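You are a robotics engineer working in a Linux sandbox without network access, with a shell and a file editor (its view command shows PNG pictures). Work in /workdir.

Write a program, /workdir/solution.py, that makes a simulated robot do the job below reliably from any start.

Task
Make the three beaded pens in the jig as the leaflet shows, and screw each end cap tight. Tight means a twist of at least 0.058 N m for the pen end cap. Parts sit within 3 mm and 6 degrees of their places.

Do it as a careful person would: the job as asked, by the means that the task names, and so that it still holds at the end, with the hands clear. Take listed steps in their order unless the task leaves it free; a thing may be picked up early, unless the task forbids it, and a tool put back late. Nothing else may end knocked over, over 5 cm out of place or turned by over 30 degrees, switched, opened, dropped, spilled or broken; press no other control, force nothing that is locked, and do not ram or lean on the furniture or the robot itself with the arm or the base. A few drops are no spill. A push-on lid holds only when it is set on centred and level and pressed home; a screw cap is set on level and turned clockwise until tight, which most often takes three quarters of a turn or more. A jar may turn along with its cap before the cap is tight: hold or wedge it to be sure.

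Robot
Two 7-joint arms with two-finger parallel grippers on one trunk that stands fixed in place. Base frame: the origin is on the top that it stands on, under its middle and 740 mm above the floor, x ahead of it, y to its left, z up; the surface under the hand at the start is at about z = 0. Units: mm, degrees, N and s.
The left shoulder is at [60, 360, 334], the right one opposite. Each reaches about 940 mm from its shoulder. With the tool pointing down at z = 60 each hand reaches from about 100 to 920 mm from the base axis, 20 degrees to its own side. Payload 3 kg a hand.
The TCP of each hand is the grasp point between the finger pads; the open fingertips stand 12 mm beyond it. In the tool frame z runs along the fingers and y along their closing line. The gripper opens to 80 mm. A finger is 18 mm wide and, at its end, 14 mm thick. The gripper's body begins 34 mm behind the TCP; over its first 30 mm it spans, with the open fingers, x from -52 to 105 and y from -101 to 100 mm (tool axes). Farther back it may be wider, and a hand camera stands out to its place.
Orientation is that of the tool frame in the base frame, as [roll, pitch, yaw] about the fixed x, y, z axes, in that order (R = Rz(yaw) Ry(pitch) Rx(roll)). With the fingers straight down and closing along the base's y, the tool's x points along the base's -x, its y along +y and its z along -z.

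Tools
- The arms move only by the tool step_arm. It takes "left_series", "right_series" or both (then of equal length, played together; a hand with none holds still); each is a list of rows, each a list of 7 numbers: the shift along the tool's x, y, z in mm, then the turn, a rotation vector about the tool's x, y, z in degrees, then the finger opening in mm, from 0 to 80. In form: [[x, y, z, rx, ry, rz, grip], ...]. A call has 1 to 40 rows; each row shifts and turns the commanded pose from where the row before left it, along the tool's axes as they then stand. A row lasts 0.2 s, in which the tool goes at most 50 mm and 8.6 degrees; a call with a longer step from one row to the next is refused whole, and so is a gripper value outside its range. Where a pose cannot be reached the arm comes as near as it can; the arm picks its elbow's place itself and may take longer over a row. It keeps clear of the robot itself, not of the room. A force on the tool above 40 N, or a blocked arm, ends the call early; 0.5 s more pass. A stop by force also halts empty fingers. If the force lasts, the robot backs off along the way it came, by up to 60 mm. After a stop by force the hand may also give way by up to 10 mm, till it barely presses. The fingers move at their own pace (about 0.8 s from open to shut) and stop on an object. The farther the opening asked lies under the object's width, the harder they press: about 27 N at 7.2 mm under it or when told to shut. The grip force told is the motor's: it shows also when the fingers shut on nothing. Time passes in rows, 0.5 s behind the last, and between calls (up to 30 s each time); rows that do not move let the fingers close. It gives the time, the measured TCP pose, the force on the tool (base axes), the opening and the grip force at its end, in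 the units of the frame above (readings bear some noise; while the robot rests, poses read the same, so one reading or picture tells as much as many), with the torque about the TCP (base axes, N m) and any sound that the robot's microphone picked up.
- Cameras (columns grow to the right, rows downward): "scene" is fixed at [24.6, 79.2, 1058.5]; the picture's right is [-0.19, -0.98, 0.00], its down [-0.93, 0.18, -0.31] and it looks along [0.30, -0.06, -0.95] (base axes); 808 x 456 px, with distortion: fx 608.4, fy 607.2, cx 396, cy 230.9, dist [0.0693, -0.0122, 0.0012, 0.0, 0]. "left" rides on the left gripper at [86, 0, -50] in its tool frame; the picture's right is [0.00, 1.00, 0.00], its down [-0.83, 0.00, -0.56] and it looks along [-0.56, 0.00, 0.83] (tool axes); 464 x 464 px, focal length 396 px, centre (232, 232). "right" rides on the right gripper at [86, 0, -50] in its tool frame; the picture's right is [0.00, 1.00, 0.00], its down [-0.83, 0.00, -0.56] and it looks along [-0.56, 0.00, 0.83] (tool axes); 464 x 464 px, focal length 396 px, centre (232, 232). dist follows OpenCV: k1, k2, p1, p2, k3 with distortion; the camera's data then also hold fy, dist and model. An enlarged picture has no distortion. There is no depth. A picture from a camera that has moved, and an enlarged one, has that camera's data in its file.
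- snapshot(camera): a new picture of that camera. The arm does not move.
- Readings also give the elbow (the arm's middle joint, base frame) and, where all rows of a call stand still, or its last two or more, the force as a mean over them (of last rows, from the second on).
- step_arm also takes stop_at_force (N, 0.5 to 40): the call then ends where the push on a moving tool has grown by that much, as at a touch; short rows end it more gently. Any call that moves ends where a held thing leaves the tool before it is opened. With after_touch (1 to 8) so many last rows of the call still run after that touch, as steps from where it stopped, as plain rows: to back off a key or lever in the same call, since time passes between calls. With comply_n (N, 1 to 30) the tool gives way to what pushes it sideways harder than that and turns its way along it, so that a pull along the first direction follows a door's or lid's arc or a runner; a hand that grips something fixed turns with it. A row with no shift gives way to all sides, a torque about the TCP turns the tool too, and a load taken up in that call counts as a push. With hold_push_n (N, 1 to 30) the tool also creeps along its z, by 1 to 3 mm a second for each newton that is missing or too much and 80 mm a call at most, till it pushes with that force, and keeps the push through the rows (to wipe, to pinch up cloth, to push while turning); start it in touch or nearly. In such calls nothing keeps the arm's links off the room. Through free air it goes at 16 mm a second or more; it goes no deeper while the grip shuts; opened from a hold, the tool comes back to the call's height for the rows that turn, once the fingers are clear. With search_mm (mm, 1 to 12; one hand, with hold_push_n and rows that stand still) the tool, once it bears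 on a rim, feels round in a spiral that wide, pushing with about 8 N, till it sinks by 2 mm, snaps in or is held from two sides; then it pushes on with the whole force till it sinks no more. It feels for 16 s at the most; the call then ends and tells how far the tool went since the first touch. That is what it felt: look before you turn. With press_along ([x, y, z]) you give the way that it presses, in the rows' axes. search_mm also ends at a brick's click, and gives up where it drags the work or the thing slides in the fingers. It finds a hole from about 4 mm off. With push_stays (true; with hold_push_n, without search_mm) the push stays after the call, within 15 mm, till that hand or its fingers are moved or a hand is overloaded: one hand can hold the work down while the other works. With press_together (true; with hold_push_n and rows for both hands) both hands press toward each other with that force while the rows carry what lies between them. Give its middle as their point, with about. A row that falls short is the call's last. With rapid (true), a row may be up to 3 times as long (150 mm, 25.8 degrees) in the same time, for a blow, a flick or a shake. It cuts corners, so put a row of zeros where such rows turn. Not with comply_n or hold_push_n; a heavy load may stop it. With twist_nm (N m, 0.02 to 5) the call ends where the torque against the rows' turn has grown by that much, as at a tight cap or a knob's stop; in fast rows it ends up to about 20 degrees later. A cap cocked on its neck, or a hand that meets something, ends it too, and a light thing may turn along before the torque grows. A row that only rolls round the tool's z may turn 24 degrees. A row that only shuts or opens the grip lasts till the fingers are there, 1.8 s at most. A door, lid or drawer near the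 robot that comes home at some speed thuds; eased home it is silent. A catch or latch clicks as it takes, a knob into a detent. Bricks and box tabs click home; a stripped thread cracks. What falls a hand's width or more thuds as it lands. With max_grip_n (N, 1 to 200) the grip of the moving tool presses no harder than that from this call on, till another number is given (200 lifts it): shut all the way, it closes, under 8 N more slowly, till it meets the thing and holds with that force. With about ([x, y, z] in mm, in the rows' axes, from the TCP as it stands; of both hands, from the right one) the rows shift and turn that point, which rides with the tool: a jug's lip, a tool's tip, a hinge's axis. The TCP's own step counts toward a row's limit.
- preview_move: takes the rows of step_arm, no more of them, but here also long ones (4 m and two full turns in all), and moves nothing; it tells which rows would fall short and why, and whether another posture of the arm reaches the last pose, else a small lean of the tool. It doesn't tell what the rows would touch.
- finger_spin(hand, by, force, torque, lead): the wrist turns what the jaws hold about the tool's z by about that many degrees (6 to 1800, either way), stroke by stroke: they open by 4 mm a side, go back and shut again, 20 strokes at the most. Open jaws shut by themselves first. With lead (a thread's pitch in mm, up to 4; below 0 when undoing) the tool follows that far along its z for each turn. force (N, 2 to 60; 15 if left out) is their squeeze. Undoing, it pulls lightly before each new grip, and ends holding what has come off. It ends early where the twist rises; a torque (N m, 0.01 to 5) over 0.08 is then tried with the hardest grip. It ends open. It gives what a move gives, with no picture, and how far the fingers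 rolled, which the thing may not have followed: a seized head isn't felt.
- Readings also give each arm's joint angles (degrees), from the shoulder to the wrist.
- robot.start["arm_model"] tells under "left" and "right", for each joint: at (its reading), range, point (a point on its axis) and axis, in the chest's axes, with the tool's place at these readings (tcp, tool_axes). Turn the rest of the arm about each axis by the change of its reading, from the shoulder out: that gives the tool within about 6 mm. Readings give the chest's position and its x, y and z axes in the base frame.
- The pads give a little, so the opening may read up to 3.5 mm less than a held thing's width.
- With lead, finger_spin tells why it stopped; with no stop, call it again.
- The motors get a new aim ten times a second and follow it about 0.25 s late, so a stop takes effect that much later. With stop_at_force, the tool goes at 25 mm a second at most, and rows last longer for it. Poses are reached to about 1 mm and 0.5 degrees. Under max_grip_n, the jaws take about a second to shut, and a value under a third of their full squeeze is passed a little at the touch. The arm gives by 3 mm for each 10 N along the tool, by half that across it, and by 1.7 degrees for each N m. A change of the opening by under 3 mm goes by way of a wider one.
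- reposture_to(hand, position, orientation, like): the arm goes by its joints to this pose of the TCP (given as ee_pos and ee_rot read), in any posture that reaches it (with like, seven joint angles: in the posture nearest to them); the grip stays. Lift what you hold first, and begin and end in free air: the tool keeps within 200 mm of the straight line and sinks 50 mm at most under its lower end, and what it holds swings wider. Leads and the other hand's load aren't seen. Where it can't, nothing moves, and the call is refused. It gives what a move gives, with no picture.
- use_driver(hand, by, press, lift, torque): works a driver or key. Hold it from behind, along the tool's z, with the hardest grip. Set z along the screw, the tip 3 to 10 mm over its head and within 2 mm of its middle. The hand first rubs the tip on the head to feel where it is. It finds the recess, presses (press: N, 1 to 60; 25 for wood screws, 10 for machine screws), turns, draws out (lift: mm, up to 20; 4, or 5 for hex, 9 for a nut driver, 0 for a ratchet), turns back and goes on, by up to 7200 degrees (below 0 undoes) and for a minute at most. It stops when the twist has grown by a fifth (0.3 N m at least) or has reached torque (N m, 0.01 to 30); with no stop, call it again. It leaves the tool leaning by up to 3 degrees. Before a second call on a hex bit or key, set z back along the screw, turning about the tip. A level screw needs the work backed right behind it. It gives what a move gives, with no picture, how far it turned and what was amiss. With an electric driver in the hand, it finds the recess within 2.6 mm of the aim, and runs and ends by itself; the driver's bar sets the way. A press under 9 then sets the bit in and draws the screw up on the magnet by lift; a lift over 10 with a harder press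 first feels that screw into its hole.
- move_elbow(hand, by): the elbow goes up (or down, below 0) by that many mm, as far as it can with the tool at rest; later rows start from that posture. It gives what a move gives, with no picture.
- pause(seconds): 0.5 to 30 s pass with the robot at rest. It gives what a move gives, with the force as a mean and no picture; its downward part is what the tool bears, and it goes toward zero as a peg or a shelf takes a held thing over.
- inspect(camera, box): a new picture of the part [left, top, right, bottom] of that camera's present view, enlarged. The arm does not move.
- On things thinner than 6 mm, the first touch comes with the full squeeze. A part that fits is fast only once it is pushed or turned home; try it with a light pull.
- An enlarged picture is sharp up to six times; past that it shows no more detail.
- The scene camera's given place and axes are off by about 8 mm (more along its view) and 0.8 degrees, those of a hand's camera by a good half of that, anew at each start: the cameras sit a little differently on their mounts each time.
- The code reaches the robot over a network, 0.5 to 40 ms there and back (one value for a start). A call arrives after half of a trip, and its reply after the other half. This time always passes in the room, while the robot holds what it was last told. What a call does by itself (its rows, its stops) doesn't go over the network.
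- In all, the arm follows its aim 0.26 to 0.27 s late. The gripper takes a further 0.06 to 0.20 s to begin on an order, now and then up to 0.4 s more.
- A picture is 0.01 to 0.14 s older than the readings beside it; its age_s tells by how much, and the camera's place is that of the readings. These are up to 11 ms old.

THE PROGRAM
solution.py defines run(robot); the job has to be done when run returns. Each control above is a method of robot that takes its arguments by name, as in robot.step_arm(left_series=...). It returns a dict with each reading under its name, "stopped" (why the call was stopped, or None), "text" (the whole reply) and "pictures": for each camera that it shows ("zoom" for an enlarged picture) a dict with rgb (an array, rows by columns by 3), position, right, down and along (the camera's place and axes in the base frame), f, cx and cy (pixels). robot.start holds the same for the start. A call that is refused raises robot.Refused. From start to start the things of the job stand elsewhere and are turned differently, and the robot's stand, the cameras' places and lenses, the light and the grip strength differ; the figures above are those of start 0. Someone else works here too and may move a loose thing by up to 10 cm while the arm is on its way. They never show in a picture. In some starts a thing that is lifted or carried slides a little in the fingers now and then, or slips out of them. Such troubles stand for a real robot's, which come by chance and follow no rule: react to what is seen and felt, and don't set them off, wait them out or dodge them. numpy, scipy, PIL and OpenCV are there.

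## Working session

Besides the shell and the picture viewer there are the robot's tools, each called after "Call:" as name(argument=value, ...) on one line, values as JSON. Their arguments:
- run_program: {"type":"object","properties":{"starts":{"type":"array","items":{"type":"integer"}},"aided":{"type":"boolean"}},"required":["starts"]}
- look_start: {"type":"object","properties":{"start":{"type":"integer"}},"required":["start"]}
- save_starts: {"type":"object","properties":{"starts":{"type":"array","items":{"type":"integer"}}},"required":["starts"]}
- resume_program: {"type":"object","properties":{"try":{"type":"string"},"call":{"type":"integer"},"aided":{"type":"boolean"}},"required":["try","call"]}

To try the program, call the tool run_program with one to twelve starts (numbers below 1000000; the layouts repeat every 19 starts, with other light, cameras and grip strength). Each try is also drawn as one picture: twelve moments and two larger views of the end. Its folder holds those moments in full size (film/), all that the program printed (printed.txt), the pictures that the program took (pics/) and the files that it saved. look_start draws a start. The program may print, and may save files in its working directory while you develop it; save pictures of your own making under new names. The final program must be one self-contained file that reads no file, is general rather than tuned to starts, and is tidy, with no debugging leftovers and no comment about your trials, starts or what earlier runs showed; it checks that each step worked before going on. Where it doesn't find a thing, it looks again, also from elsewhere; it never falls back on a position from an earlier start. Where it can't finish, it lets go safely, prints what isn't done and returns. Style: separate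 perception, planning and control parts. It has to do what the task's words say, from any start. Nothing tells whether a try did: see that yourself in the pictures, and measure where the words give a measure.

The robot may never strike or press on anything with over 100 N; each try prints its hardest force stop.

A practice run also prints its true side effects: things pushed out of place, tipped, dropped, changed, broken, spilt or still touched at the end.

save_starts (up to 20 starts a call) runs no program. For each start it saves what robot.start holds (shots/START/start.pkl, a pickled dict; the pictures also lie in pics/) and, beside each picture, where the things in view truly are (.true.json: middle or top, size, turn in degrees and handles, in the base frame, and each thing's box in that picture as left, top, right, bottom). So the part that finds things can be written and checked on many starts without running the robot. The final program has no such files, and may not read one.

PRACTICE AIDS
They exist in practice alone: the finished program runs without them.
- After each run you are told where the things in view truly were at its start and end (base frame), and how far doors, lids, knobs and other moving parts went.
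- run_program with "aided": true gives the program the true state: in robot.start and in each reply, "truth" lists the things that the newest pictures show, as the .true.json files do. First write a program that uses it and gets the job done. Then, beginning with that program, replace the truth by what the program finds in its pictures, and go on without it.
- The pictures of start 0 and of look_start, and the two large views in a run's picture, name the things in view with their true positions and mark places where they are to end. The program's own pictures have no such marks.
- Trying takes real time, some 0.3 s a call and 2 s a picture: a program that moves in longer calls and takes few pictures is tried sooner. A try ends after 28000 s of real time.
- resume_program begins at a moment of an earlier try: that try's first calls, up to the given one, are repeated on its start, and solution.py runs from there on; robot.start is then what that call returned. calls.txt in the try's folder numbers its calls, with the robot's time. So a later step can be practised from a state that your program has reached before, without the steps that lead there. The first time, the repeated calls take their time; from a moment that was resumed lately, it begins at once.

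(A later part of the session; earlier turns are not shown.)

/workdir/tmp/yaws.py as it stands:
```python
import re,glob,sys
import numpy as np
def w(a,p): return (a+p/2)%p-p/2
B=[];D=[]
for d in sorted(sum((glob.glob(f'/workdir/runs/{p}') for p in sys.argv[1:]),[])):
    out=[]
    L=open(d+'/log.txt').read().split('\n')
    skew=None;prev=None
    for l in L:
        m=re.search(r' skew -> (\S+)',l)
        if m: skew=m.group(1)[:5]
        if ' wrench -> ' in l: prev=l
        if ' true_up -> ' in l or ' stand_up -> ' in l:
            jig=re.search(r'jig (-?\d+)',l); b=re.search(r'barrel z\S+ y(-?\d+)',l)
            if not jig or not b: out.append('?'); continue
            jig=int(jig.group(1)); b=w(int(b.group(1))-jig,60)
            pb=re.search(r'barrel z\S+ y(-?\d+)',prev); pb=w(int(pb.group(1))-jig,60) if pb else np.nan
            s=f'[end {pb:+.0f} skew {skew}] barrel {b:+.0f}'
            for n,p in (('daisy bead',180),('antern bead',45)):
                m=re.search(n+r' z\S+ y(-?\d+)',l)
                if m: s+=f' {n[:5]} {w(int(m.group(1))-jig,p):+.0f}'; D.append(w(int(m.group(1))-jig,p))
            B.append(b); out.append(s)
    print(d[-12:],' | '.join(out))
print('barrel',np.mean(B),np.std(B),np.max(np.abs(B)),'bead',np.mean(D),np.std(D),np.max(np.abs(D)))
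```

Call:
run_program(starts=[114,115,116,117,118,119,120,121,122,123,125,128], aided=true)

```text
start 114: the program ran to its end; ended at 1712 s after 1234 calls; force stops 0; side effects: none; picture: runs/034_start114/film.png
truly, at the start (base frame, mm): pen beading jig middle [335.0, 10.0, 24.0], turned -90.0 degrees; pink pen barrel middle [380.0, -225.0, 77.0], turned -90.0 degrees; round green bead middle [211.0, 199.0, 7.0], turned 166.0 degrees; daisy bead middle [447.0, 333.0, 11.0], turned -155.0 degrees; round pink bead middle [189.0, 296.0, 7.0], turned -101.0 degrees; teal pen barrel middle [380.0, -285.0, 77.0], turned -90.0 degrees; round orange bead middle [220.0, 130.0, 7.0], turned 119.0 degrees; wooden barrel bead middle [195.0, -9.0, 11.0], turned 16.0 degrees; round blue bead middle [344.0, 284.0, 15.0], turned -63.0 degrees; black pen barrel middle [380.0, -165.0, 77.0], turned -90.0 degrees; round red bead middle [390.0, 422.0, 7.0], turned 56.0 degrees; gold lantern bead middle [213.0, 395.0, 11.0], turned -13.0 degrees; round purple bead middle [416.0, 111.0, 7.0], turned -123.0 degrees; pen end cap middle [260.0, 2.0, 8.0], turned -157.0 degrees; pen end cap middle [205.0, -112.0, 8.0], turned 154.0 degrees; pen end cap middle [460.0, -444.0, 8.0], turned 122.0 degrees
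truly, at the end (base frame, mm): pen beading jig middle [335.0, 10.0, 24.0], turned -90.0 degrees; pink pen barrel middle [343.0, 69.0, 81.0], turned -30.0 degrees; round green bead middle [343.0, 69.0, 99.0], turned 107.0 degrees; daisy bead middle [344.0, 69.0, 118.0], turned 88.0 degrees; round pink bead middle [344.0, 68.0, 136.0], turned -164.0 degrees; teal pen barrel middle [343.0, 11.0, 81.0], turned 30.0 degrees; round orange bead middle [343.0, 11.0, 99.0], turned 169.0 degrees; wooden barrel bead middle [344.0, 11.0, 118.0], turned 69.0 degrees; round blue bead middle [344.0, 11.0, 136.0], turned -131.0 degrees; black pen barrel middle [343.0, -50.0, 81.0], turned 30.0 degrees; round red bead middle [342.0, -50.0, 99.0], turned 1.0 degrees; gold lantern bead middle [342.0, -50.0, 118.0], turned -86.0 degrees; round purple bead middle [342.0, -50.0, 136.0], turned -180.0 degrees; pen end cap middle [343.0, 11.0, 151.0], turned 119.0 degrees; pen end cap middle [343.0, 69.0, 151.0], turned -163.0 degrees; pen end cap middle [343.0, -49.0, 151.0], turned 171.0 degrees

start 115: the program ran to its end; ended at 1796 s after 1290 calls; force stops 0; side effects: none; picture: runs/034_start115/film.png
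truly, at the start (base frame, mm): pen beading jig middle [322.0, 52.0, 24.0], turned -94.0 degrees; pink pen barrel middle [380.0, -175.0, 77.0], turned -90.0 degrees; round green bead middle [233.0, 278.0, 15.0], turned -24.0 degrees; daisy bead middle [342.0, 268.0, 19.0], turned 6.0 degrees; round pink bead middle [419.0, 71.0, 7.0], turned 136.0 degrees; teal pen barrel middle [380.0, -235.0, 77.0], turned -90.0 degrees; round orange bead middle [219.0, 175.0, 7.0], turned -146.0 degrees; wooden barrel bead middle [414.0, 4.0, 11.0], turned 91.0 degrees; round blue bead middle [258.0, 431.0, 15.0], turned -22.0 degrees; black pen barrel middle [380.0, -115.0, 77.0], turned -90.0 degrees; round red bead middle [354.0, 454.0, 15.0], turned -2.0 degrees; gold lantern bead middle [391.0, 382.0, 19.0], turned -154.0 degrees; round purple bead middle [307.0, 176.0, 7.0], turned -88.0 degrees; pen end cap middle [242.0, -81.0, 16.0], turned -104.0 degrees; pen end cap middle [371.0, -272.0, 16.0], turned 158.0 degrees; pen end cap middle [302.0, -326.0, 8.0], turned -132.0 degrees
truly, at the end (base frame, mm): pen beading jig middle [322.0, 52.0, 24.0], turned -94.0 degrees; pink pen barrel middle [334.0, 112.0, 81.0], turned -34.0 degrees; round green bead middle [334.0, 112.0, 99.0], turned -90.0 degrees; daisy bead middle [335.0, 111.0, 118.0], turned -94.0 degrees; round pink bead middle [334.0, 111.0, 136.0], turned -168.0 degrees; teal pen barrel middle [330.0, 51.0, 81.0], turned -153.0 degrees; round orange bead middle [329.0, 50.0, 99.0], turned 155.0 degrees; wooden barrel bead middle [330.0, 50.0, 118.0], turned 158.0 degrees; round blue bead middle [330.0, 50.0, 136.0], turned -84.0 degrees; black pen barrel middle [326.0, -8.0, 81.0], turned -154.0 degrees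; round red bead middle [326.0, -9.0, 99.0], turned -65.0 degrees; gold lantern bead middle [325.0, -9.0, 118.0], turned 129.0 degrees; round purple bead middle [325.0, -9.0, 136.0], turned -29.0 degrees; pen end cap middle [335.0, 111.0, 151.0], turned -61.0 degrees; pen end cap middle [330.0, 50.0, 151.0], turned -159.0 degrees; pen end cap middle [326.0, -8.0, 151.0], turned -91.0 degrees

start 116: the program ran to its end; ended at 1884 s after 1503 calls; force stops 0; side effects: none; picture: runs/034_start116/film.png
truly, at the start (base frame, mm): pen beading jig middle [239.0, -44.0, 24.0], turned 103.0 degrees; pink pen barrel middle [380.0, -275.0, 77.0], turned -90.0 degrees; round green bead middle [292.0, 343.0, 7.0], turned 24.0 degrees; daisy bead middle [198.0, 188.0, 11.0], turned -161.0 degrees; round pink bead middle [339.0, -41.0, 7.0], turned -174.0 degrees; teal pen barrel middle [380.0, -335.0, 77.0], turned -90.0 degrees; round orange bead middle [196.0, 289.0, 7.0], turned -39.0 degrees; wooden barrel bead middle [209.0, 134.0, 11.0], turned 65.0 degrees; round blue bead middle [424.0, -6.0, 7.0], turned -27.0 degrees; black pen barrel middle [380.0, -215.0, 77.0], turned -90.0 degrees; round red bead middle [239.0, 377.0, 7.0], turned -77.0 degrees; gold lantern bead middle [180.0, 242.0, 11.0], turned -114.0 degrees; round purple bead middle [373.0, 251.0, 15.0], turned 62.0 degrees; pen end cap middle [396.0, -81.0, 8.0], turned -123.0 degrees; pen end cap middle [304.0, -253.0, 16.0], turned 103.0 degrees; pen end cap middle [534.0, -363.0, 8.0], turned 38.0 degrees
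truly, at the end (base frame, mm): pen beading jig middle [239.0, -44.0, 24.0], turned 103.0 degrees; pink pen barrel middle [245.0, -105.0, 81.0], turned -137.0 degrees; round green bead middle [244.0, -104.0, 99.0], turned 83.0 degrees; daisy bead middle [245.0, -104.0, 118.0], turned 102.0 degrees; round pink bead middle [245.0, -104.0, 136.0], turned -119.0 degrees; teal pen barrel middle [231.0, -46.0, 81.0], turned 41.0 degrees; round orange bead middle [149.0, 346.0, 7.0], turned -33.0 degrees; wooden barrel bead middle [209.0, 134.0, 11.0], turned 65.0 degrees; round blue bead middle [424.0, -6.0, 7.0], turned -27.0 degrees; black pen barrel middle [218.0, 13.0, 81.0], turned -17.0 degrees; round red bead middle [219.0, 13.0, 99.0], turned -135.0 degrees; gold lantern bead middle [219.0, 13.0, 118.0], turned -167.0 degrees; round purple bead middle [219.0, 13.0, 136.0], turned 4.0 degrees; pen end cap middle [218.0, 12.0, 151.0], turned -79.0 degrees; pen end cap middle [304.0, -253.0, 16.0], turned 103.0 degrees; pen end cap middle [245.0, -105.0, 151.0], turned 75.0 degrees

start 117: the program ran to its end; ended at 1831 s after 1286 calls; force stops 0; side effects: none; picture: runs/034_start117/film.png
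truly, at the start (base frame, mm): pen beading jig middle [327.0, -45.0, 24.0], turned -86.0 degrees; pink pen barrel middle [330.0, -275.0, 77.0], turned -90.0 degrees; round green bead middle [425.0, 302.0, 7.0], turned -62.0 degrees; daisy bead middle [334.0, 246.0, 19.0], turned -99.0 degrees; teal pen barrel middle [330.0, -335.0, 77.0], turned -90.0 degrees; round orange bead middle [255.0, 20.0, 7.0], turned 11.0 degrees; wooden barrel bead middle [212.0, -122.0, 11.0], turned -165.0 degrees; round blue bead middle [301.0, 174.0, 15.0], turned 177.0 degrees; black pen barrel middle [330.0, -215.0, 77.0], turned -90.0 degrees; round red bead middle [376.0, 152.0, 15.0], turned 110.0 degrees; gold lantern bead middle [145.0, 142.0, 11.0], turned 116.0 degrees; round purple bead middle [133.0, -5.0, 7.0], turned -152.0 degrees; pen end cap middle [103.0, -226.0, 8.0], turned 12.0 degrees; pen end cap middle [271.0, -428.0, 8.0], turned -98.0 degrees; beaded pen leaflet middle [524.0, -57.0, 133.0], turned -92.0 degrees; pen barrel board middle [285.0, -275.0, 19.0], turned -90.0 degrees
truly, at the end (base frame, mm): pen beading jig middle [327.0, -45.0, 24.0], turned -86.0 degrees; pink pen barrel middle [330.0, 15.0, 81.0], turned -146.0 degrees; round green bead middle [330.0, 16.0, 99.0], turned -123.0 degrees; daisy bead middle [329.0, 15.0, 118.0], turned -88.0 degrees; round pink bead middle [329.0, 15.0, 136.0], turned 159.0 degrees; teal pen barrel middle [335.0, -44.0, 81.0], turned -25.0 degrees; round orange bead middle [336.0, -44.0, 99.0], turned 67.0 degrees; wooden barrel bead middle [336.0, -45.0, 118.0], turned -106.0 degrees; round blue bead middle [335.0, -45.0, 136.0], turned 116.0 degrees; black pen barrel middle [340.0, -104.0, 81.0], turned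 -25.0 degrees; round red bead middle [341.0, -105.0, 99.0], turned 175.0 degrees; gold lantern bead middle [341.0, -104.0, 118.0], turned 52.0 degrees; round purple bead middle [341.0, -104.0, 136.0], turned 150.0 degrees; pen end cap middle [330.0, 15.0, 151.0], turned -61.0 degrees; pen end cap middle [341.0, -104.0, 151.0], turned -81.0 degrees; pen end cap middle [335.0, -44.0, 151.0], turned -164.0 degrees

start 118: the program ran to its end; ended at 1968 s after 1367 calls; force stops 0; side effects: none; picture: runs/034_start118/film.png
truly, at the start (base frame, mm): pen beading jig middle [279.0, 71.0, 24.0], turned 93.0 degrees; pink pen barrel middle [380.0, -175.0, 77.0], turned -90.0 degrees; round green bead middle [392.0, 273.0, 15.0], turned -45.0 degrees; daisy bead middle [204.0, 165.0, 11.0], turned 27.0 degrees; round pink bead middle [361.0, 482.0, 7.0], turned -42.0 degrees; teal pen barrel middle [380.0, -235.0, 77.0], turned -90.0 degrees; round orange bead middle [483.0, 337.0, 8.0], turned -171.0 degrees; wooden barrel bead middle [203.0, 71.0, 11.0], turned -53.0 degrees; round blue bead middle [304.0, 497.0, 7.0], turned -73.0 degrees; black pen barrel middle [380.0, -115.0, 77.0], turned -90.0 degrees; round red bead middle [261.0, 382.0, 16.0], turned -115.0 degrees; gold lantern bead middle [339.0, 345.0, 19.0], turned 107.0 degrees; round purple bead middle [216.0, 273.0, 8.0], turned 72.0 degrees; pen end cap middle [181.0, -43.0, 8.0], turned 48.0 degrees; pen end cap middle [276.0, -114.0, 16.0], turned 87.0 degrees; pen end cap middle [387.0, -296.0, 8.0], turned 38.0 degrees
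truly, at the end (base frame, mm): pen beading jig middle [279.0, 71.0, 24.0], turned 93.0 degrees; pink pen barrel middle [275.0, 11.0, 81.0], turned -26.0 degrees; round green bead middle [276.0, 10.0, 99.0], turned -104.0 degrees; daisy bead middle [276.0, 10.0, 118.0], turned -87.0 degrees; round pink bead middle [275.0, 10.0, 136.0], turned -118.0 degrees; teal pen barrel middle [271.0, 70.0, 81.0], turned -26.0 degrees; round orange bead middle [271.0, 70.0, 99.0], turned -155.0 degrees; wooden barrel bead middle [271.0, 70.0, 118.0], turned 10.0 degrees; round blue bead middle [271.0, 70.0, 136.0], turned -130.0 degrees; black pen barrel middle [268.0, 131.0, 81.0], turned -26.0 degrees; round red bead middle [269.0, 131.0, 99.0], turned 112.0 degrees; gold lantern bead middle [269.0, 131.0, 118.0], turned 48.0 degrees; round purple bead middle [269.0, 131.0, 136.0], turned -20.0 degrees; pen end cap middle [271.0, 70.0, 151.0], turned 92.0 degrees; pen end cap middle [275.0, 10.0, 151.0], turned 125.0 degrees; pen end cap middle [269.0, 131.0, 151.0], turned 81.0 degrees

start 119: the program ran to its end; ended at 1888 s after 1337 calls; force stops 0; side effects: none; picture: runs/034_start119/film.png
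truly, at the start (base frame, mm): pen beading jig middle [335.0, 10.0, 24.0], turned -90.0 degrees; pink pen barrel middle [380.0, -225.0, 77.0], turned -90.0 degrees; round green bead middle [248.0, -27.0, 7.0], turned 118.0 degrees; daisy bead middle [238.0, 286.0, 19.0], turned -65.0 degrees; round pink bead middle [182.0, -54.0, 7.0], turned -166.0 degrees; teal pen barrel middle [380.0, -285.0, 77.0], turned -90.0 degrees; round orange bead middle [206.0, 38.0, 7.0], turned 170.0 degrees; wooden barrel bead middle [214.0, 209.0, 11.0], turned -97.0 degrees; round blue bead middle [413.0, 91.0, 7.0], turned 40.0 degrees; black pen barrel middle [380.0, -165.0, 77.0], turned -90.0 degrees; round red bead middle [266.0, 194.0, 15.0], turned 92.0 degrees; gold lantern bead middle [312.0, 185.0, 19.0], turned 146.0 degrees; round purple bead middle [195.0, 116.0, 7.0], turned -87.0 degrees; pen end cap middle [255.0, 10.0, 8.0], turned 58.0 degrees; pen end cap middle [353.0, -365.0, 8.0], turned 111.0 degrees; pen end cap middle [491.0, -317.0, 8.0], turned -68.0 degrees
truly, at the end (base frame, mm): pen beading jig middle [335.0, 10.0, 24.0], turned -90.0 degrees; pink pen barrel middle [343.0, 70.0, 81.0], turned -30.0 degrees; daisy bead middle [342.0, 70.0, 118.0], turned -93.0 degrees; round pink bead middle [342.0, 70.0, 136.0], turned -109.0 degrees; teal pen barrel middle [343.0, 11.0, 81.0], turned 30.0 degrees; round orange bead middle [344.0, 11.0, 99.0], turned 111.0 degrees; wooden barrel bead middle [344.0, 11.0, 118.0], turned -156.0 degrees; round blue bead middle [344.0, 11.0, 136.0], turned -19.0 degrees; black pen barrel middle [343.0, -50.0, 81.0], turned -90.0 degrees; round red bead middle [344.0, -50.0, 99.0], turned 41.0 degrees; gold lantern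 bead middle [344.0, -50.0, 118.0], turned 93.0 degrees; round purple bead middle [344.0, -50.0, 136.0], turned -26.0 degrees; pen end cap middle [343.0, 11.0, 151.0], turned 98.0 degrees; pen end cap middle [344.0, -50.0, 151.0], turned 154.0 degrees; pen end cap middle [343.0, 70.0, 151.0], turned -26.0 degrees

start 120: the program ran to its end; ended at 1811 s after 1295 calls; force stops 0; side effects: none; picture: runs/034_start120/film.png
truly, at the start (base frame, mm): pen beading jig middle [335.0, -40.0, 24.0], turned -90.0 degrees; pink pen barrel middle [380.0, -275.0, 77.0], turned -90.0 degrees; round green bead middle [477.0, 289.0, 7.0], turned -118.0 degrees; daisy bead middle [224.0, 118.0, 19.0], turned -169.0 degrees; round pink bead middle [407.0, -74.0, 7.0], turned 145.0 degrees; teal pen barrel middle [380.0, -335.0, 77.0], turned -90.0 degrees; round orange bead middle [401.0, 226.0, 15.0], turned -115.0 degrees; wooden barrel bead middle [303.0, 238.0, 19.0], turned -29.0 degrees; round blue bead middle [403.0, 11.0, 7.0], turned -125.0 degrees; black pen barrel middle [380.0, -215.0, 77.0], turned -90.0 degrees; round red bead middle [223.0, 310.0, 15.0], turned -69.0 degrees; gold lantern bead middle [306.0, 369.0, 11.0], turned 83.0 degrees; round purple bead middle [237.0, -8.0, 7.0], turned 86.0 degrees; pen end cap middle [332.0, -238.0, 16.0], turned 143.0 degrees; pen end cap middle [202.0, -314.0, 8.0], turned 88.0 degrees; pen end cap middle [456.0, -402.0, 8.0], turned -7.0 degrees
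truly, at the end (base frame, mm): pen beading jig middle [335.0, -40.0, 24.0], turned -90.0 degrees; pink pen barrel middle [343.0, 19.0, 81.0], turned -150.0 degrees; round green bead middle [342.0, 19.0, 99.0], turned 171.0 degrees; daisy bead middle [343.0, 18.0, 118.0], turned 90.0 degrees; round pink bead middle [343.0, 18.0, 136.0], turned -154.0 degrees; teal pen barrel middle [342.0, -41.0, 81.0], turned 28.0 degrees; round orange bead middle [341.0, -41.0, 99.0], turned 179.0 degrees; wooden barrel bead middle [341.0, -41.0, 118.0], turned -101.0 degrees; round blue bead middle [341.0, -41.0, 136.0], turned -80.0 degrees; black pen barrel middle [343.0, -100.0, 81.0], turned 33.0 degrees; round red bead middle [342.0, -99.0, 99.0], turned -130.0 degrees; gold lantern bead middle [343.0, -99.0, 118.0], turned 132.0 degrees; round purple bead middle [342.0, -100.0, 136.0], turned 144.0 degrees; pen end cap middle [343.0, 19.0, 151.0], turned -176.0 degrees; pen end cap middle [343.0, -100.0, 151.0], turned 128.0 degrees; pen end cap middle [342.0, -41.0, 151.0], turned 20.0 degrees

start 121: the program ran to its end; ended at 1947 s after 1304 calls; force stops 0; side effects: none; picture: runs/034_start121/film.png
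truly, at the start (base frame, mm): pen beading jig middle [285.0, -90.0, 24.0], turned -90.0 degrees; pink pen barrel middle [330.0, -325.0, 77.0], turned -90.0 degrees; round green bead middle [151.0, 196.0, 7.0], turned -54.0 degrees; daisy bead middle [310.0, 343.0, 11.0], turned 122.0 degrees; round pink bead middle [200.0, -150.0, 7.0], turned -52.0 degrees; teal pen barrel middle [330.0, -385.0, 77.0], turned -90.0 degrees; round orange bead middle [372.0, -31.0, 7.0], turned -7.0 degrees; wooden barrel bead middle [148.0, -26.0, 11.0], turned -167.0 degrees; round blue bead middle [204.0, 316.0, 7.0], turned 46.0 degrees; black pen barrel middle [330.0, -265.0, 77.0], turned -90.0 degrees; round red bead middle [164.0, 91.0, 7.0], turned -12.0 degrees; gold lantern bead middle [325.0, 97.0, 19.0], turned -67.0 degrees; round purple bead middle [426.0, 180.0, 7.0], turned 66.0 degrees; pen end cap middle [128.0, -168.0, 8.0], turned -104.0 degrees; pen end cap middle [193.0, -294.0, 16.0], turned 171.0 degrees; pen end cap middle [502.0, -370.0, 8.0], turned -58.0 degrees
truly, at the end (base frame, mm): pen beading jig middle [285.0, -90.0, 24.0], turned -90.0 degrees; pink pen barrel middle [293.0, -30.0, 81.0], turned -150.0 degrees; round green bead middle [293.0, -30.0, 99.0], turned -111.0 degrees; daisy bead middle [292.0, -29.0, 118.0], turned 92.0 degrees; round pink bead middle [292.0, -29.0, 136.0], turned 10.0 degrees; teal pen barrel middle [293.0, -90.0, 81.0], turned 30.0 degrees; round orange bead middle [293.0, -89.0, 99.0], turned -110.0 degrees; wooden barrel bead middle [293.0, -91.0, 118.0], turned 141.0 degrees; round blue bead middle [293.0, -91.0, 136.0], turned 17.0 degrees; black pen barrel middle [293.0, -150.0, 81.0], turned -150.0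 degrees; round red bead middle [293.0, -150.0, 99.0], turned -45.0 degrees; gold lantern bead middle [292.0, -150.0, 118.0], turned -48.0 degrees; round purple bead middle [292.0, -150.0, 136.0], turned 3.0 degrees; pen end cap middle [292.0, -150.0, 151.0], turned 157.0 degrees; pen end cap middle [293.0, -30.0, 151.0], turned -142.0 degrees; pen end cap middle [293.0, -90.0, 151.0], turned -17.0 degrees

start 122: the program ran to its end; ended at 1850 s after 1254 calls; force stops 0; side effects: none; picture: runs/034_start122/film.png
truly, at the start (base frame, mm): pen beading jig middle [281.0, -36.0, 24.0], turned 98.0 degrees; pink pen barrel middle [380.0, -275.0, 77.0], turned -90.0 degrees; round green bead middle [296.0, 101.0, 15.0], turned 18.0 degrees; daisy bead middle [247.0, 69.0, 11.0], turned -83.0 degrees; round pink bead middle [378.0, -61.0, 7.0], turned -71.0 degrees; teal pen barrel middle [380.0, -335.0, 77.0], turned -90.0 degrees; round orange bead middle [220.0, 170.0, 7.0], turned -130.0 degrees; wooden barrel bead middle [219.0, 329.0, 11.0], turned -3.0 degrees; round blue bead middle [397.0, 379.0, 8.0], turned 7.0 degrees; black pen barrel middle [380.0, -215.0, 77.0], turned -90.0 degrees; round red bead middle [199.0, 46.0, 7.0], turned -155.0 degrees; gold lantern bead middle [329.0, 395.0, 11.0], turned 2.0 degrees; round purple bead middle [191.0, -31.0, 7.0], turned -22.0 degrees; pen end cap middle [362.0, -120.0, 8.0], turned -72.0 degrees; beaded pen leaflet middle [564.0, -41.0, 133.0], turned -92.0 degrees; pen barrel board middle [335.0, -275.0, 19.0], turned -90.0 degrees
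truly, at the end (base frame, mm): pen beading jig middle [281.0, -36.0, 24.0], turned 98.0 degrees; pink pen barrel middle [282.0, -96.0, 81.0], turned -22.0 degrees; round green bead middle [283.0, -96.0, 99.0], turned -40.0 degrees; daisy bead middle [283.0, -96.0, 118.0], turned -83.0 degrees; round pink bead middle [283.0, -96.0, 136.0], turned -8.0 degrees; teal pen barrel middle [273.0, -37.0, 81.0], turned 38.0 degrees; wooden barrel bead middle [273.0, -36.0, 118.0], turned -62.0 degrees; round blue bead middle [274.0, -36.0, 136.0], turned 161.0 degrees; black pen barrel middle [265.0, 22.0, 81.0], turned -22.0 degrees; round red bead middle [265.0, 21.0, 99.0], turned 146.0 degrees; gold lantern bead middle [265.0, 21.0, 118.0], turned -83.0 degrees; round purple bead middle [265.0, 21.0, 136.0], turned -106.0 degrees; pen end cap middle [283.0, -96.0, 151.0], turned -155.0 degrees; pen end cap middle [265.0, 22.0, 151.0], turned -111.0 degrees; pen end cap middle [274.0, -37.0, 151.0], turned 61.0 degrees

start 123: the program ran to its end; ended at 1881 s after 1350 calls; force stops 0; side effects: none; picture: runs/034_start123/film.png
truly, at the start (base frame, mm): pen beading jig middle [224.0, -1.0, 24.0], turned 152.0 degrees; pink pen barrel middle [380.0, -275.0, 77.0], turned -90.0 degrees; round green bead middle [474.0, 299.0, 7.0], turned -79.0 degrees; daisy bead middle [318.0, 168.0, 13.0], turned -45.0 degrees; round pink bead middle [401.0, 86.0, 7.0], turned -81.0 degrees; teal pen barrel middle [380.0, -335.0, 77.0], turned -90.0 degrees; round orange bead middle [259.0, 148.0, 15.0], turned 120.0 degrees; wooden barrel bead middle [218.0, 135.0, 11.0], turned 149.0 degrees; round blue bead middle [482.0, 237.0, 8.0], turned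 134.0 degrees; black pen barrel middle [380.0, -215.0, 77.0], turned -90.0 degrees; round red bead middle [358.0, -12.0, 7.0], turned -38.0 degrees; gold lantern bead middle [329.0, 368.0, 10.0], turned 12.0 degrees; round purple bead middle [425.0, 153.0, 15.0], turned -176.0 degrees; pen end cap middle [337.0, -117.0, 8.0], turned -21.0 degrees; pen end cap middle [325.0, -305.0, 16.0], turned -99.0 degrees; pen end cap middle [184.0, -233.0, 8.0], turned 57.0 degrees
truly, at the end (base frame, mm): pen beading jig middle [224.0, -1.0, 24.0], turned 152.0 degrees; pink pen barrel middle [273.0, -36.0, 81.0], turned 32.0 degrees; round green bead middle [274.0, -37.0, 99.0], turned -142.0 degrees; daisy bead middle [274.0, -36.0, 118.0], turned 151.0 degrees; round pink bead middle [275.0, -36.0, 136.0], turned -142.0 degrees; teal pen barrel middle [220.0, -8.0, 81.0], turned 34.0 degrees; round orange bead middle [220.0, -8.0, 99.0], turned -176.0 degrees; wooden barrel bead middle [220.0, -7.0, 118.0], turned 85.0 degrees; round blue bead middle [220.0, -7.0, 136.0], turned 85.0 degrees; black pen barrel middle [167.0, 20.0, 81.0], turned -26.0 degrees; round red bead middle [168.0, 20.0, 99.0], turned 23.0 degrees; gold lantern bead middle [168.0, 20.0, 118.0], turned -30.0 degrees; round purple bead middle [168.0, 21.0, 136.0], turned 86.0 degrees; pen end cap middle [274.0, -36.0, 151.0], turned -69.0 degrees; pen end cap middle [220.0, -7.0, 151.0], turned -55.0 degrees; pen end cap middle [167.0, 20.0, 151.0], turned 55.0 degrees

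start 125: the program ran to its end; ended at 1617 s after 1174 calls; force stops 0; side effects: none; picture: runs/034_start125/film.png
truly, at the start (base frame, mm): pen beading jig middle [335.0, -40.0, 24.0], turned -90.0 degrees; pink pen barrel middle [380.0, -275.0, 77.0], turned -90.0 degrees; round green bead middle [237.0, 82.0, 7.0], turned 14.0 degrees; daisy bead middle [219.0, 300.0, 11.0], turned -165.0 degrees; round pink bead middle [279.0, 368.0, 7.0], turned -37.0 degrees; teal pen barrel middle [380.0, -335.0, 77.0], turned -90.0 degrees; round orange bead middle [193.0, 240.0, 7.0], turned 79.0 degrees; wooden barrel bead middle [421.0, 146.0, 19.0], turned 61.0 degrees; round blue bead middle [218.0, 151.0, 7.0], turned -159.0 degrees; black pen barrel middle [380.0, -215.0, 77.0], turned -90.0 degrees; round red bead middle [203.0, 24.0, 7.0], turned 159.0 degrees; gold lantern bead middle [181.0, 202.0, 11.0], turned 115.0 degrees; round purple bead middle [361.0, 103.0, 15.0], turned -143.0 degrees; pen end cap middle [243.0, -35.0, 8.0], turned 100.0 degrees; pen end cap middle [311.0, -302.0, 16.0], turned -155.0 degrees; pen end cap middle [507.0, -470.0, 8.0], turned 146.0 degrees
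truly, at the end (base frame, mm): pen beading jig middle [335.0, -40.0, 24.0], turned -90.0 degrees; pink pen barrel middle [343.0, 20.0, 81.0], turned 30.0 degrees; round green bead middle [344.0, 20.0, 99.0], turned 78.0 degrees; daisy bead middle [343.0, 19.0, 118.0], turned -88.0 degrees; round pink bead middle [343.0, 19.0, 136.0], turned 23.0 degrees; teal pen barrel middle [343.0, -40.0, 81.0], turned 26.0 degrees; round orange bead middle [342.0, -39.0, 99.0], turned 12.0 degrees; wooden barrel bead middle [343.0, -39.0, 118.0], turned 109.0 degrees; round blue bead middle [343.0, -39.0, 136.0], turned 135.0 degrees; black pen barrel middle [343.0, -100.0, 81.0], turned -31.0 degrees; round red bead middle [343.0, -101.0, 99.0], turned 97.0 degrees; gold lantern bead middle [343.0, -101.0, 118.0], turned 43.0 degrees; round purple bead middle [344.0, -101.0, 136.0], turned 154.0 degrees; pen end cap middle [343.0, -40.0, 151.0], turned 136.0 degrees; pen end cap middle [344.0, -100.0, 151.0], turned -113.0 degrees; pen end cap middle [344.0, 20.0, 151.0], turned -172.0 degrees

start 128: the program ran to its end; ended at 2365 s after 1693 calls; force stops 0; side effects: none; picture: runs/034_start128/film.png
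truly, at the start (base frame, mm): pen beading jig middle [307.0, -77.0, 24.0], turned -174.0 degrees; pink pen barrel middle [380.0, -275.0, 77.0], turned -90.0 degrees; round green bead middle [491.0, 202.0, 7.0], turned 54.0 degrees; daisy bead middle [296.0, 354.0, 11.0], turned -63.0 degrees; round pink bead middle [210.0, 35.0, 7.0], turned 169.0 degrees; teal pen barrel middle [380.0, -335.0, 77.0], turned -90.0 degrees; round orange bead middle [311.0, 263.0, 15.0], turned 77.0 degrees; wooden barrel bead middle [251.0, 30.0, 11.0], turned 131.0 degrees; round blue bead middle [207.0, 344.0, 7.0], turned 115.0 degrees; black pen barrel middle [380.0, -215.0, 77.0], turned -90.0 degrees; round red bead middle [337.0, 30.0, 8.0], turned -33.0 degrees; gold lantern bead middle [382.0, 356.0, 11.0], turned -27.0 degrees; round purple bead middle [220.0, 234.0, 7.0], turned -136.0 degrees; pen end cap middle [193.0, -162.0, 8.0], turned 77.0 degrees; pen end cap middle [318.0, -316.0, 16.0], turned -64.0 degrees; pen end cap middle [308.0, -412.0, 8.0], turned -172.0 degrees
truly, at the end (base frame, mm): pen beading jig middle [307.0, -77.0, 24.0], turned -175.0 degrees; pink pen barrel middle [368.0, -79.0, 81.0], turned 7.0 degrees; round green bead middle [368.0, -79.0, 99.0], turned -10.0 degrees; daisy bead middle [368.0, -79.0, 118.0], turned 3.0 degrees; round pink bead middle [367.0, -78.0, 136.0], turned -130.0 degrees; teal pen barrel middle [308.0, -85.0, 81.0], turned 5.0 degrees; round orange bead middle [307.0, -84.0, 99.0], turned 17.0 degrees; wooden barrel bead middle [307.0, -84.0, 118.0], turned 82.0 degrees; round blue bead middle [307.0, -84.0, 136.0], turned 81.0 degrees; black pen barrel middle [248.0, -91.0, 81.0], turned 11.0 degrees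; round red bead middle [248.0, -90.0, 99.0], turned -36.0 degrees; gold lantern bead middle [248.0, -90.0, 118.0], turned -85.0 degrees; round purple bead middle [248.0, -90.0, 136.0], turned 160.0 degrees; pen end cap middle [368.0, -79.0, 151.0], turned 29.0 degrees; pen end cap middle [308.0, -84.0, 151.0], turned -25.0 degrees; pen end cap middle [249.0, -91.0, 151.0], turned -92.0 degrees
```

```bash
cd /workdir; for d in runs/034_start*; do echo "== $d: $(grep -v '^ *$' $d/printed.txt | cut -c1-200 | tr '\n' '|')"; done; python3 tmp/yaws.py '034_*' | tail -1; grep -n "orange round bead -> teal" -A60 runs/034_start116/log.txt | cut -c1-230 | head -70
```

```text
== runs/034_start114: The three pens are made and their caps are tight.|
== runs/034_start115: The three pens are made and their caps are tight.|
== runs/034_start116: orange round bead: it is no longer where it was seen|Not done: the orange round bead is not on the teal pen; the brown wooden bead is not on the teal pen; the blue round bead is not on the teal pen; the chrome end cap is not on the teal pen|
== runs/034_start117: The three pens are made and their caps are tight.|
== runs/034_start118: purple round bead: as it is held, it cannot be put on|The three pens are made and their caps are tight.|
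== runs/034_start119: purple round bead: it is no longer where it was seen|The three pens are made and their caps are tight.|
== runs/034_start120: green round bead: it is no longer where it was seen|chrome end cap: it is not seen on its pen|The three pens are made and their caps are tight.|
== runs/034_start121: The three pens are made and their caps are tight.|
== runs/034_start122: The three pens are made and their caps are tight.|
== runs/034_start123: orange round bead: it is no longer where it was seen|The three pens are made and their caps are tight.|
== runs/034_start125: The three pens are made and their caps are tight.|
== runs/034_start128: white daisy bead: it slipped out of the fingers|white daisy bead: it would not go on|The three pens are made and their caps are tight.|
barrel 0.37142857142857144 1.4752377878200669 6.0 bead -0.5416666666666666 1.9995659251169713 4.0
99: 293   446 fit ======== orange round bead -> teal  real 650 cpu 35
100- 299   471   #71 measure_part 0.8s 2v round bead [195.8 288.    6.8] lean 0.0 yaw -2.8 sup 0.78 hsv [30.3700008392334, 0.7300000190734863, 0.6600000262260437] <orange bead err [-0.2 -1.  -0.2] yaw -39 tilt 180>
101- 300   475  approach -> right [195.9 288.   15.3] yaw 150 tilt -12 cost 3.7 direct True at [ 1.7 -0.   8.4] q [ 43  51  36 101 -27  35 -60]
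102- 302   476   #72 measure_again 0.0s sup 0.02 moved [ 0.3 -0.  -0. ] tip [ 0.3 -0.  -0. ] <gold lantern bead err [16.1 46.  -4.2] yaw -114 tilt 0>
103- 302   476 recover SETBACK <run_path>.Setback: it is no longer where it was seen
104- 304   479   STOP right step_arm  {'right hand out of reach, approached as far as the arm can': 'row 7 (row 7: the arm would meet the other arm; short by 12.0 mm and 0.0 degrees)'} [194.6 290.5 157.8] F [0.2, -0.3, 0.2] q [ 34
105- 308   486   #73 measure_part 1.3s 2v None <gold lantern bead err [15.8 46.  -4.2] yaw -114 tilt 0>
106- 310   492   #74 measure_part 2.1s 3v None <gold lantern bead err [15.8 46.  -4.2] yaw -114 tilt 0>
107- 310   492 look_round SEARCH [195.8 288.    6.8]
108- 311   497   STOP right step_arm  {'right hand out of reach, approached as far as the arm can': 'row 12 (row 12: the arm would meet the other arm; short by 4.0 mm and 3.0 degrees)'} [240.4 233.1 292.8] F [-0.3, 0.1, 0.2] q [ 1
109- 329   507   #75 find_small_parts 1.8s 
110- 334   532   #76 measure_part 0.8s 2v lantern bead [180.5 241.2  10.8] lean 0.0 yaw 20.4 sup 0.73 hsv [37.779998779296875, 0.75, 0.5600000023841858] <gold lantern bead err [ 0.5 -0.8 -0.2] yaw -114 tilt 0>
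111- 334   532 sweep_table (0, 0, 0)
112- 409   614   #77 find_small_parts 8.5s rou0.59(275,186) lan0.53(180,242) end0.43(256,10) end0.42(249,30) end0.41(255,47)
113- 440   650   #78 find_small_parts 1.3s 
114- 471   679   #79 find_small_parts 1.2s 
115- 471   679 sweep_table (35, -45, 0)
116- 546   760   #80 find_small_parts 11.2s dai0.50(197,188) end0.45(255,9) end0.44(251,31) end0.42(256,45) end0.42(183,8)
117- 577   799   #81 find_small_parts 1.2s 
118- 608   829   #82 find_small_parts 1.6s end0.44(712,-642)
119- 608   829 sweep_table (-35, 45, 0)
120- 683   910   #83 find_small_parts 11.7s woo0.64(210,134) end0.44(255,10) end0.40(250,32)
121- 714   949   #84 find_small_parts 1.2s 
122- 745   977   #85 find_small_parts 2.0s end0.55(534,-364)
123- 745   977 fit ======== red round bead -> black  real 1389 cpu 92
124- 745   977   NOWAY right [ 107.  -178.2  310.6] yaw 40 tilt 34 -> [258.1 344.2 111. ] yaw 120 tilt -20 [ 10 -62  44 156  30 113 -15]
125- 747   988   NOWAY right [268.1 352.6 111. ] yaw 140 tilt -20 -> [250.2 314.6  97.7] yaw 100 tilt -35 [ 36  60  47  83 -28  46 -59]
126- 749   992   #86 measure_part 0.3s 2v round bead [239.3 376.2   7.1] lean 0.0 yaw -3.9 sup 0.70 hsv [356.2099914550781, 0.7799999713897705, 0.5199999809265137] <red bead err [ 0.3 -0.8  0.1] yaw -77 tilt 0>
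127- 750   998  approach -> right [239.3 376.2  15.3] yaw 135 tilt -12 cost 5.0 direct True at [ 1.7 -0.   8. ] q [ 34  85  69  71 -71  62 -36]
128- 756  1003   #87 measure_again 0.0s sup 0.63 moved [-0.1  0.6  0. ] tip [-0.1  0.6  0. ] <red bead err [ 0.2 -0.2  0.1] yaw -77 tilt 0>
129- 768  1017   #88 measure_load 0.2s sup 0.64 at [ 1.9 -0.1  7.8] axis [-21   0 -98] moved [-0.  -0.1 -0.3] <red bead err [ 0.  -0.7  0.3] yaw -77 tilt 0>
130- 768  1017  pick -> width 15.0 of 16.5 F 18.1
131- 772  1025   #89 measure_barrel 0.3s 2v barrel [218.1  12.   81. ] lean 0.2 yaw -163.0 sup 0.71 tip [218.3  12.  150. ] <black barrel err [ 0.1 -1.  -0. ] yaw -17 tilt 0>
132- 773  1025   #90 measure_load 0.1s sup 0.76 at [ 1.9 -0.2  7.8] axis [-21   0 -98] moved [-0.  -0.2 -0.3] <red bead err [-0.1 -1.1 -0.3] yaw -137 tilt 12>
133- 775  1028   #91 measure_load 0.1s sup 0.72 at [ 1.9 -0.2  7.8] axis [-21   0 -98] moved [-0.  -0.2 -0.3] <red bead err [-0.  -0.8 -0.7] yaw -137 tilt 0>
134- 775  1028 enter goal [218.1  12.2 130. ] yaw 75 tilt -12 mouth [218.3  12.  150. ]
135- 783  1040  enter -> True [ 0.2 -0.1  0.3] F [0.1, 0.2, 0.4]
136- 787  1045   #92 measure_seat 0.0s round bead 1v  [219.   12.9  98. ] lean 0.1 yaw -62.2 sup 0.70 over -1.4 <red bead err [ 1.  -0.1 -1. ] yaw -135 tilt 0>
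137- 787  1045 fit ======== white daisy bead -> pink  real 1477 cpu 95
138- 789  1057   NOWAY right [ 499.8 -591.   450.5] yaw -10 tilt -0 -> [230.5 206.8 114.6] yaw 30 tilt 20 [-28 -12   0 114   0  77 -18]
139- 793  1069   #93 measure_part 0.6s 2v daisy bead [198.4 188.   10.6] lean 0.0 yaw 19.1 sup 0.66 hsv [150.0, 0.009999999776482582, 0.6899999976158142] <daisy bead err [ 0.4 -0.  -0.4] yaw -161 tilt 180>
140- 793  1069   #94 find_hole 0.0s 2v daisy bead [198.4 188.   10.6] lean 0.0 yaw 19.1 sup 0.66 clear True
141- 794  1076  approach -> right [198.4 188.   14.3] yaw 199 tilt 0 cost 0.8 direct True at [0.  0.  3.7] q [ 22  53  54 117 -63  46 -84]
142- 798  1079   #95 measure_again 0.0s sup 0.63 moved [-0.4 -0.2  0.1] tip [-0.4 -0.2  0.1] <daisy bead err [ 0.1 -0.3 -0.3] yaw -161 tilt 180>
143- 810  1093   #96 measure_load 0.1s sup 0.67 at [-0.3 -0.2  3.9] axis [   0    0 -100] moved [-0.  -0.2 -0.3] <daisy bead err [ 0.7 -0.  -0.7] yaw -161 tilt 180>
144- 810  1093  pick -> width 9.6 of 9.6 F 17.8
145- 814  1100   #97 measure_barrel 0.4s 2v barrel [ 244.8 -104.5   80.9] lean 0.1 yaw -165.1 sup 0.72 tip [ 244.9 -104.5  149.9] <pink barrel err [-0.2 -0.5 -0.1] yaw -138 tilt 0>
146- 815  1100   #98 measure_load 0.2s sup 0.64 at [-0.3 -0.1  3.7] axis [   1    0 -100] moved [ 0.  -0.1 -0.4] <daisy bead err [ 0.5 -1.1  0.1] yaw 139 tilt 180>
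147- 817  1104   #99 measure_load 0.1s sup 0.66 at [-0.3 -0.2  3.8] axis [   0    0 -100] moved [-0.  -0.2 -0.3] <daisy bead err [ 0.6 -1.1  0.2] yaw 103 tilt 180>
148- 817  1104 enter goal [ 244.8 -104.8  125.6] yaw 103 tilt 0 mouth [ 244.9 -104.5  149.9]
149- 825  1116  enter -> True [1.9 0.4 0.2] F [0.2, -1.0, 0.4]
150- 829  1121   #100 measure_seat 0.0s daisy bead 1v  [ 245.3 -104.3  117.1] lean 1.0 yaw -75.1 sup 0.67 over -0.7 <daisy bead err [ 0.3 -0.3 -0.9] yaw 104 tilt 180>
151- 829  1121 true_bead == pink left real 1593
152- 835  1142   #101 measure_seat 0.1s daisy bead 2v  [ 245.5 -104.5  117.6] lean 0.4 yaw 104.3 sup 0.62 over -0.3 <daisy bead err [ 0.5 -0.5 -0.4] yaw 104 tilt 180>
153- 835  1142  skew -> 1.186043567213659 jig 103 pink barrel z81.0 y-138 green bead z99.0 y83 daisy bead z118.0 y104
154- 835  1142  true_bead -> jig 103 pink barrel z81.0 y-138 green bead z99.0 y83 daisy bead z118.0 y104
155- 835  1142 fit ======== gold lantern bead -> black  real 1610 cpu 99
156- 840  1164   #102 measure_part 0.8s 2v lantern bead [180.5 241.4  10.8] lean 0.0 yaw 20.5 sup 0.77 hsv [37.5, 0.75, 0.5799999833106995] <gold lantern bead err [ 0.5 -0.6 -0.2] yaw -114 tilt 0>
157- 841  1168  approach -> right [180.1 241.9  15.9] yaw 133 tilt -12 cost 2.1 direct True at [ 1.7 -0.   4.8] q [ 31  51  44 113 -48  30 -28]
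158- 847  1173   #103 measure_again 0.0s sup 0.66 moved [-0.  -0.1 -0. ] tip [-0.  -0.2 -0. ] <gold lantern bead err [ 0.5 -0.8 -0.2] yaw -114 tilt 0>
159- 855  1183   #104 measure_load 0.1s sup 0.70 at [ 1.8 -0.2  4.1] axis [-21   0 -98] moved [-0.  -0.2 -0.2] <gold lantern bead err [ 0.6 -0.6 -0.7] yaw -114 tilt 0>
```

```bash
cd /workdir && grep -h " centre -> " runs/034_start*/log.txt | cut -c1-150 | head -70
```

```text
 742  1185  centre -> twist 9.5 lean 0.59 dir -39 [343, 69, 81]t1 [344, 68, 99]t1 [344, 69, 118]t1 [344, 68, 136]t1 [344, 69, 151]t1 jig -90 pink barr
 858  1428  centre -> twist 9.5 lean 0.47 dir 88 [343, 11, 81]t0 [343, 11, 99]t0 [344, 11, 118]t0 [344, 11, 136]t0 [343, 11, 151]t0 jig -90 teal barre
 975  1670  centre -> twist 9.5 lean 0.23 dir 120 [343, -50, 81]t0 [342, -51, 99]t0 [342, -50, 118]t0 [342, -51, 136]t0 [343, -50, 151]t0 jig -90 lack
 996  1700  centre -> twist -2.6 lean 0.46 dir 121 [343, -50, 81]t0 [342, -50, 99]t0 [342, -50, 118]t0 [342, -50, 136]t0 [343, -49, 151]t0 jig -90 lac
 745  1198  centre -> twist 9.5 lean 1.18 dir 87 [334, 112, 81]t1 [334, 113, 99]t1 [335, 113, 118]t1 [334, 114, 136]t1 [334, 114, 151]t1 jig -94 pink 
 772  1235  centre -> twist -0.2 lean 0.44 dir -25 [334, 112, 81]t0 [334, 112, 99]t0 [335, 111, 118]t0 [334, 112, 136]t0 [334, 112, 151]t0 jig -94 pin
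 874  1456  centre -> twist 9.5 lean 1.58 dir -128 [329, 50, 81]t2 [328, 50, 99]t2 [328, 49, 118]t1 [328, 49, 136]t1 [328, 49, 151]t1 jig -94 teal bar
 898  1487  centre -> twist 0.0 lean 0.32 dir -126 [330, 51, 81]t0 [329, 51, 99]t0 [329, 51, 118]t0 [329, 50, 136]t0 [329, 51, 151]t0 jig -94 teal bar
1007  1742  centre -> twist 9.5 lean 1.12 dir 143 [325, -8, 81]t1 [325, -9, 99]t1 [324, -8, 118]t1 [323, -8, 136]t1 [324, -7, 151]t1 jig -94 lack barr
1038  1783  centre -> twist 1.0 lean 0.28 dir 62 [326, -8, 81]t0 [326, -9, 99]t0 [325, -9, 118]t0 [325, -9, 136]t0 [326, -8, 151]t0 jig -94 lack barre
1078  1612  centre -> twist 9.5 lean 0.12 dir 87 [245, -105, 81]t0 [244, -104, 99]t0 [245, -104, 118]t180 [245, -104, 136]t0 [245, -105, 151]t0 jig 10
1199  1870  centre -> twist 9.5 lean 0.32 dir -76 [218, 13, 81]t0 [219, 13, 99]t0 [219, 13, 118]t0 [219, 13, 136]t0 [218, 12, 151]t0 jig 103 lack barr
 752  1227  centre -> twist 9.5 lean 0.34 dir -131 [331, 15, 81]t0 [331, 16, 99]t0 [330, 15, 118]t0 [330, 15, 136]t0 [331, 15, 151]t0 jig -86 pink bar
 869  1483  centre -> twist 9.5 lean 2.06 dir -43 [336, -45, 81]t2 [337, -46, 99]t2 [338, -47, 118]t2 [338, -47, 136]t2 [338, -47, 151]t2 jig -86 teal
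 894  1514  centre -> twist 0.0 lean 0.39 dir -1 [335, -44, 81]t0 [336, -44, 99]t0 [336, -45, 118]t0 [336, -45, 136]t0 [335, -44, 151]t0 jig -86 teal 
1042  1817  centre -> twist 9.5 lean 0.52 dir 16 [340, -104, 81]t1 [341, -105, 99]t1 [341, -104, 118]t1 [341, -104, 136]t1 [341, -104, 151]t1 jig -86 
 810  1357  centre -> twist 9.5 lean 1.85 dir -105 [274, 9, 81]t2 [274, 8, 99]t2 [274, 7, 118]t2 [274, 7, 136]t2 [274, 7, 151]t2 jig 93 pink barrel z8
 840  1398  centre -> twist 0.2 lean 0.36 dir -66 [275, 11, 81]t0 [276, 10, 99]t0 [276, 10, 118]t0 [275, 10, 136]t0 [275, 10, 151]t0 jig 93 pink barre
 956  1655  centre -> twist 9.5 lean 0.13 dir -85 [271, 70, 81]t0 [271, 70, 99]t0 [271, 70, 118]t0 [271, 70, 136]t0 [271, 70, 151]t0 jig 93 teal barre
1069  1894  centre -> twist 9.5 lean 1.66 dir 81 [268, 132, 81]t2 [268, 133, 99]t2 [268, 134, 118]t2 [268, 134, 136]t178 [268, 134, 151]t2 jig 93 lack
1104  1950  centre -> twist 0.8 lean 0.84 dir 7 [268, 131, 81]t1 [269, 131, 99]t1 [269, 131, 118]t1 [269, 131, 136]t179 [269, 131, 151]t1 jig 93 lack 
 861  1382  centre -> twist 9.5 lean 0.51 dir -49 [343, 70, 81]t0 [343, 69, 99]t0 [342, 70, 118]t0 [343, 70, 136]t0 [343, 70, 151]t0 jig -90 pink barr
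 971  1634  centre -> twist 9.5 lean 0.43 dir 82 [343, 11, 81]t1 [344, 11, 99]t1 [344, 11, 118]t1 [344, 12, 136]t0 [343, 11, 151]t0 jig -90 teal barre
1085  1876  centre -> twist 9.5 lean 0.72 dir 14 [343, -50, 81]t1 [344, -50, 99]t1 [344, -50, 118]t1 [344, -50, 136]t1 [344, -50, 151]t1 jig -90 lack 
 780  1261  centre -> twist 9.5 lean 0.24 dir 146 [343, 20, 81]t0 [342, 20, 99]t0 [343, 19, 118]t0 [343, 19, 136]t0 [343, 20, 151]t0 jig -90 pink barr
 907  1537  centre -> twist 9.5 lean 0.84 dir -125 [342, -41, 81]t1 [342, -41, 99]t1 [341, -41, 118]t1 [341, -42, 136]t1 [342, -42, 151]t1 jig -90 tea
1012  1764  centre -> twist 9.5 lean 0.15 dir 161 [343, -100, 81]t0 [342, -100, 99]t0 [343, -100, 118]t0 [342, -101, 136]t0 [343, -100, 151]t0 jig -90
1038  1796  centre -> twist 2.8 lean 0.55 dir 127 [343, -100, 81]t0 [342, -99, 99]t0 [343, -99, 118]t0 [342, -100, 136]t0 [343, -100, 151]t0 jig -90 l
 765  1314  centre -> twist 9.5 lean 2.09 dir -57 [294, -31, 81]t2 [295, -32, 99]t2 [294, -32, 118]t2 [295, -33, 136]t2 [295, -33, 151]t2 jig -90 pink
 798  1355  centre -> twist -0.4 lean 0.34 dir -16 [293, -30, 81]t0 [293, -30, 99]t0 [293, -29, 118]t0 [293, -29, 136]t0 [293, -30, 151]t0 jig -90 pin
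 920  1631  centre -> twist 9.5 lean 0.19 dir 26 [293, -90, 81]t0 [293, -89, 99]t0 [293, -91, 118]t0 [293, -91, 136]t0 [293, -90, 151]t0 jig -90 teal 
1046  1933  centre -> twist 9.5 lean 0.20 dir -165 [293, -150, 81]t0 [293, -150, 99]t0 [292, -150, 118]t0 [292, -150, 136]t0 [292, -150, 151]t0 jig -9
 789  1341  centre -> twist 9.5 lean 0.63 dir 29 [282, -97, 81]t1 [283, -96, 99]t1 [283, -96, 118]t179 [283, -96, 136]t1 [282, -96, 151]t1 jig 98 pink
 910  1611  centre -> twist 9.5 lean 0.38 dir 62 [274, -37, 81]t0 [274, -37, 99]t0 [274, -36, 118]t0 [274, -36, 136]t180 [274, -36, 151]t0 jig 98 teal
1009  1837  centre -> twist 9.5 lean 0.38 dir -93 [265, 22, 81]t0 [265, 21, 99]t0 [265, 21, 118]t0 [265, 21, 136]t0 [265, 22, 151]t0 jig 98 lack barre
 752  1218  centre -> twist 9.5 lean 1.53 dir 47 [274, -36, 81]t1 [275, -36, 99]t1 [275, -35, 118]t178 [276, -34, 136]t1 [275, -34, 151]t1 jig 152 pin
 780  1254  centre -> twist 0.4 lean 1.55 dir 33 [274, -36, 81]t1 [275, -36, 99]t2 [276, -35, 118]t178 [276, -35, 136]t1 [276, -35, 151]t1 jig 152 pin
 813  1296  centre -> twist 0.0 lean 0.40 dir 4 [273, -37, 81]t0 [274, -37, 99]t0 [274, -37, 118]t180 [274, -36, 136]t0 [274, -37, 151]t0 jig 152 pink
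 923  1539  centre -> twist 9.5 lean 0.96 dir 35 [221, -7, 81]t1 [222, -7, 99]t1 [222, -6, 118]t1 [222, -6, 136]t179 [222, -7, 151]t1 jig 152 teal bar
 944  1567  centre -> twist 0.0 lean 0.34 dir 82 [220, -8, 81]t0 [220, -8, 99]t0 [220, -7, 118]t0 [220, -7, 136]t180 [220, -7, 151]t0 jig 152 teal bar
1053  1827  centre -> twist 9.5 lean 0.50 dir -1 [168, 20, 81]t1 [169, 20, 99]t1 [169, 20, 118]t179 [169, 20, 136]t1 [169, 20, 151]t0 jig 152 lack bar
1077  1867  centre -> twist 1.9 lean 0.16 dir -1 [167, 20, 81]t0 [168, 20, 99]t0 [168, 20, 118]t180 [168, 21, 136]t0 [167, 20, 151]t0 jig 152 lack bar
 727  1110  centre -> twist 9.5 lean 0.27 dir -89 [343, 20, 81]t0 [343, 20, 99]t0 [343, 19, 118]t180 [343, 19, 136]t0 [343, 20, 151]t0 jig -90 pink ba
 825  1338  centre -> twist 9.5 lean 0.07 dir 40 [343, -40, 81]t0 [342, -39, 99]t0 [343, -39, 118]t0 [343, -39, 136]t0 [343, -40, 151]t0 jig -90 teal 
 945  1599  centre -> twist 9.5 lean 0.41 dir 31 [343, -100, 81]t0 [343, -101, 99]t0 [343, -101, 118]t0 [344, -101, 136]t1 [344, -100, 151]t1 jig -90 
1108  1723  centre -> twist 9.5 lean 0.40 dir 81 [368, -79, 81]t0 [368, -79, 99]t0 [368, -79, 118]t0 [368, -78, 136]t0 [368, -79, 151]t0 jig -174 pink
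1139  1778  centre -> twist 2.0 lean 0.41 dir 98 [367, -79, 81]t0 [367, -79, 99]t0 [367, -79, 118]t0 [367, -78, 136]t0 [367, -78, 151]t0 jig -174 pink
1250  2037  centre -> twist 9.5 lean 1.95 dir 89 [308, -83, 81]t2 [308, -82, 99]t2 [307, -82, 118]t2 [307, -81, 136]t2 [308, -81, 151]t2 jig -175 teal
1279  2084  centre -> twist 0.0 lean 0.24 dir 18 [308, -85, 81]t0 [307, -84, 99]t0 [307, -84, 118]t0 [307, -84, 136]t0 [308, -85, 151]t0 jig -175 teal
1383  2348  centre -> twist 9.5 lean 0.11 dir -2 [248, -91, 81]t0 [248, -90, 99]t180 [248, -90, 118]t0 [248, -90, 136]t0 [249, -91, 151]t0 jig -175 la
```

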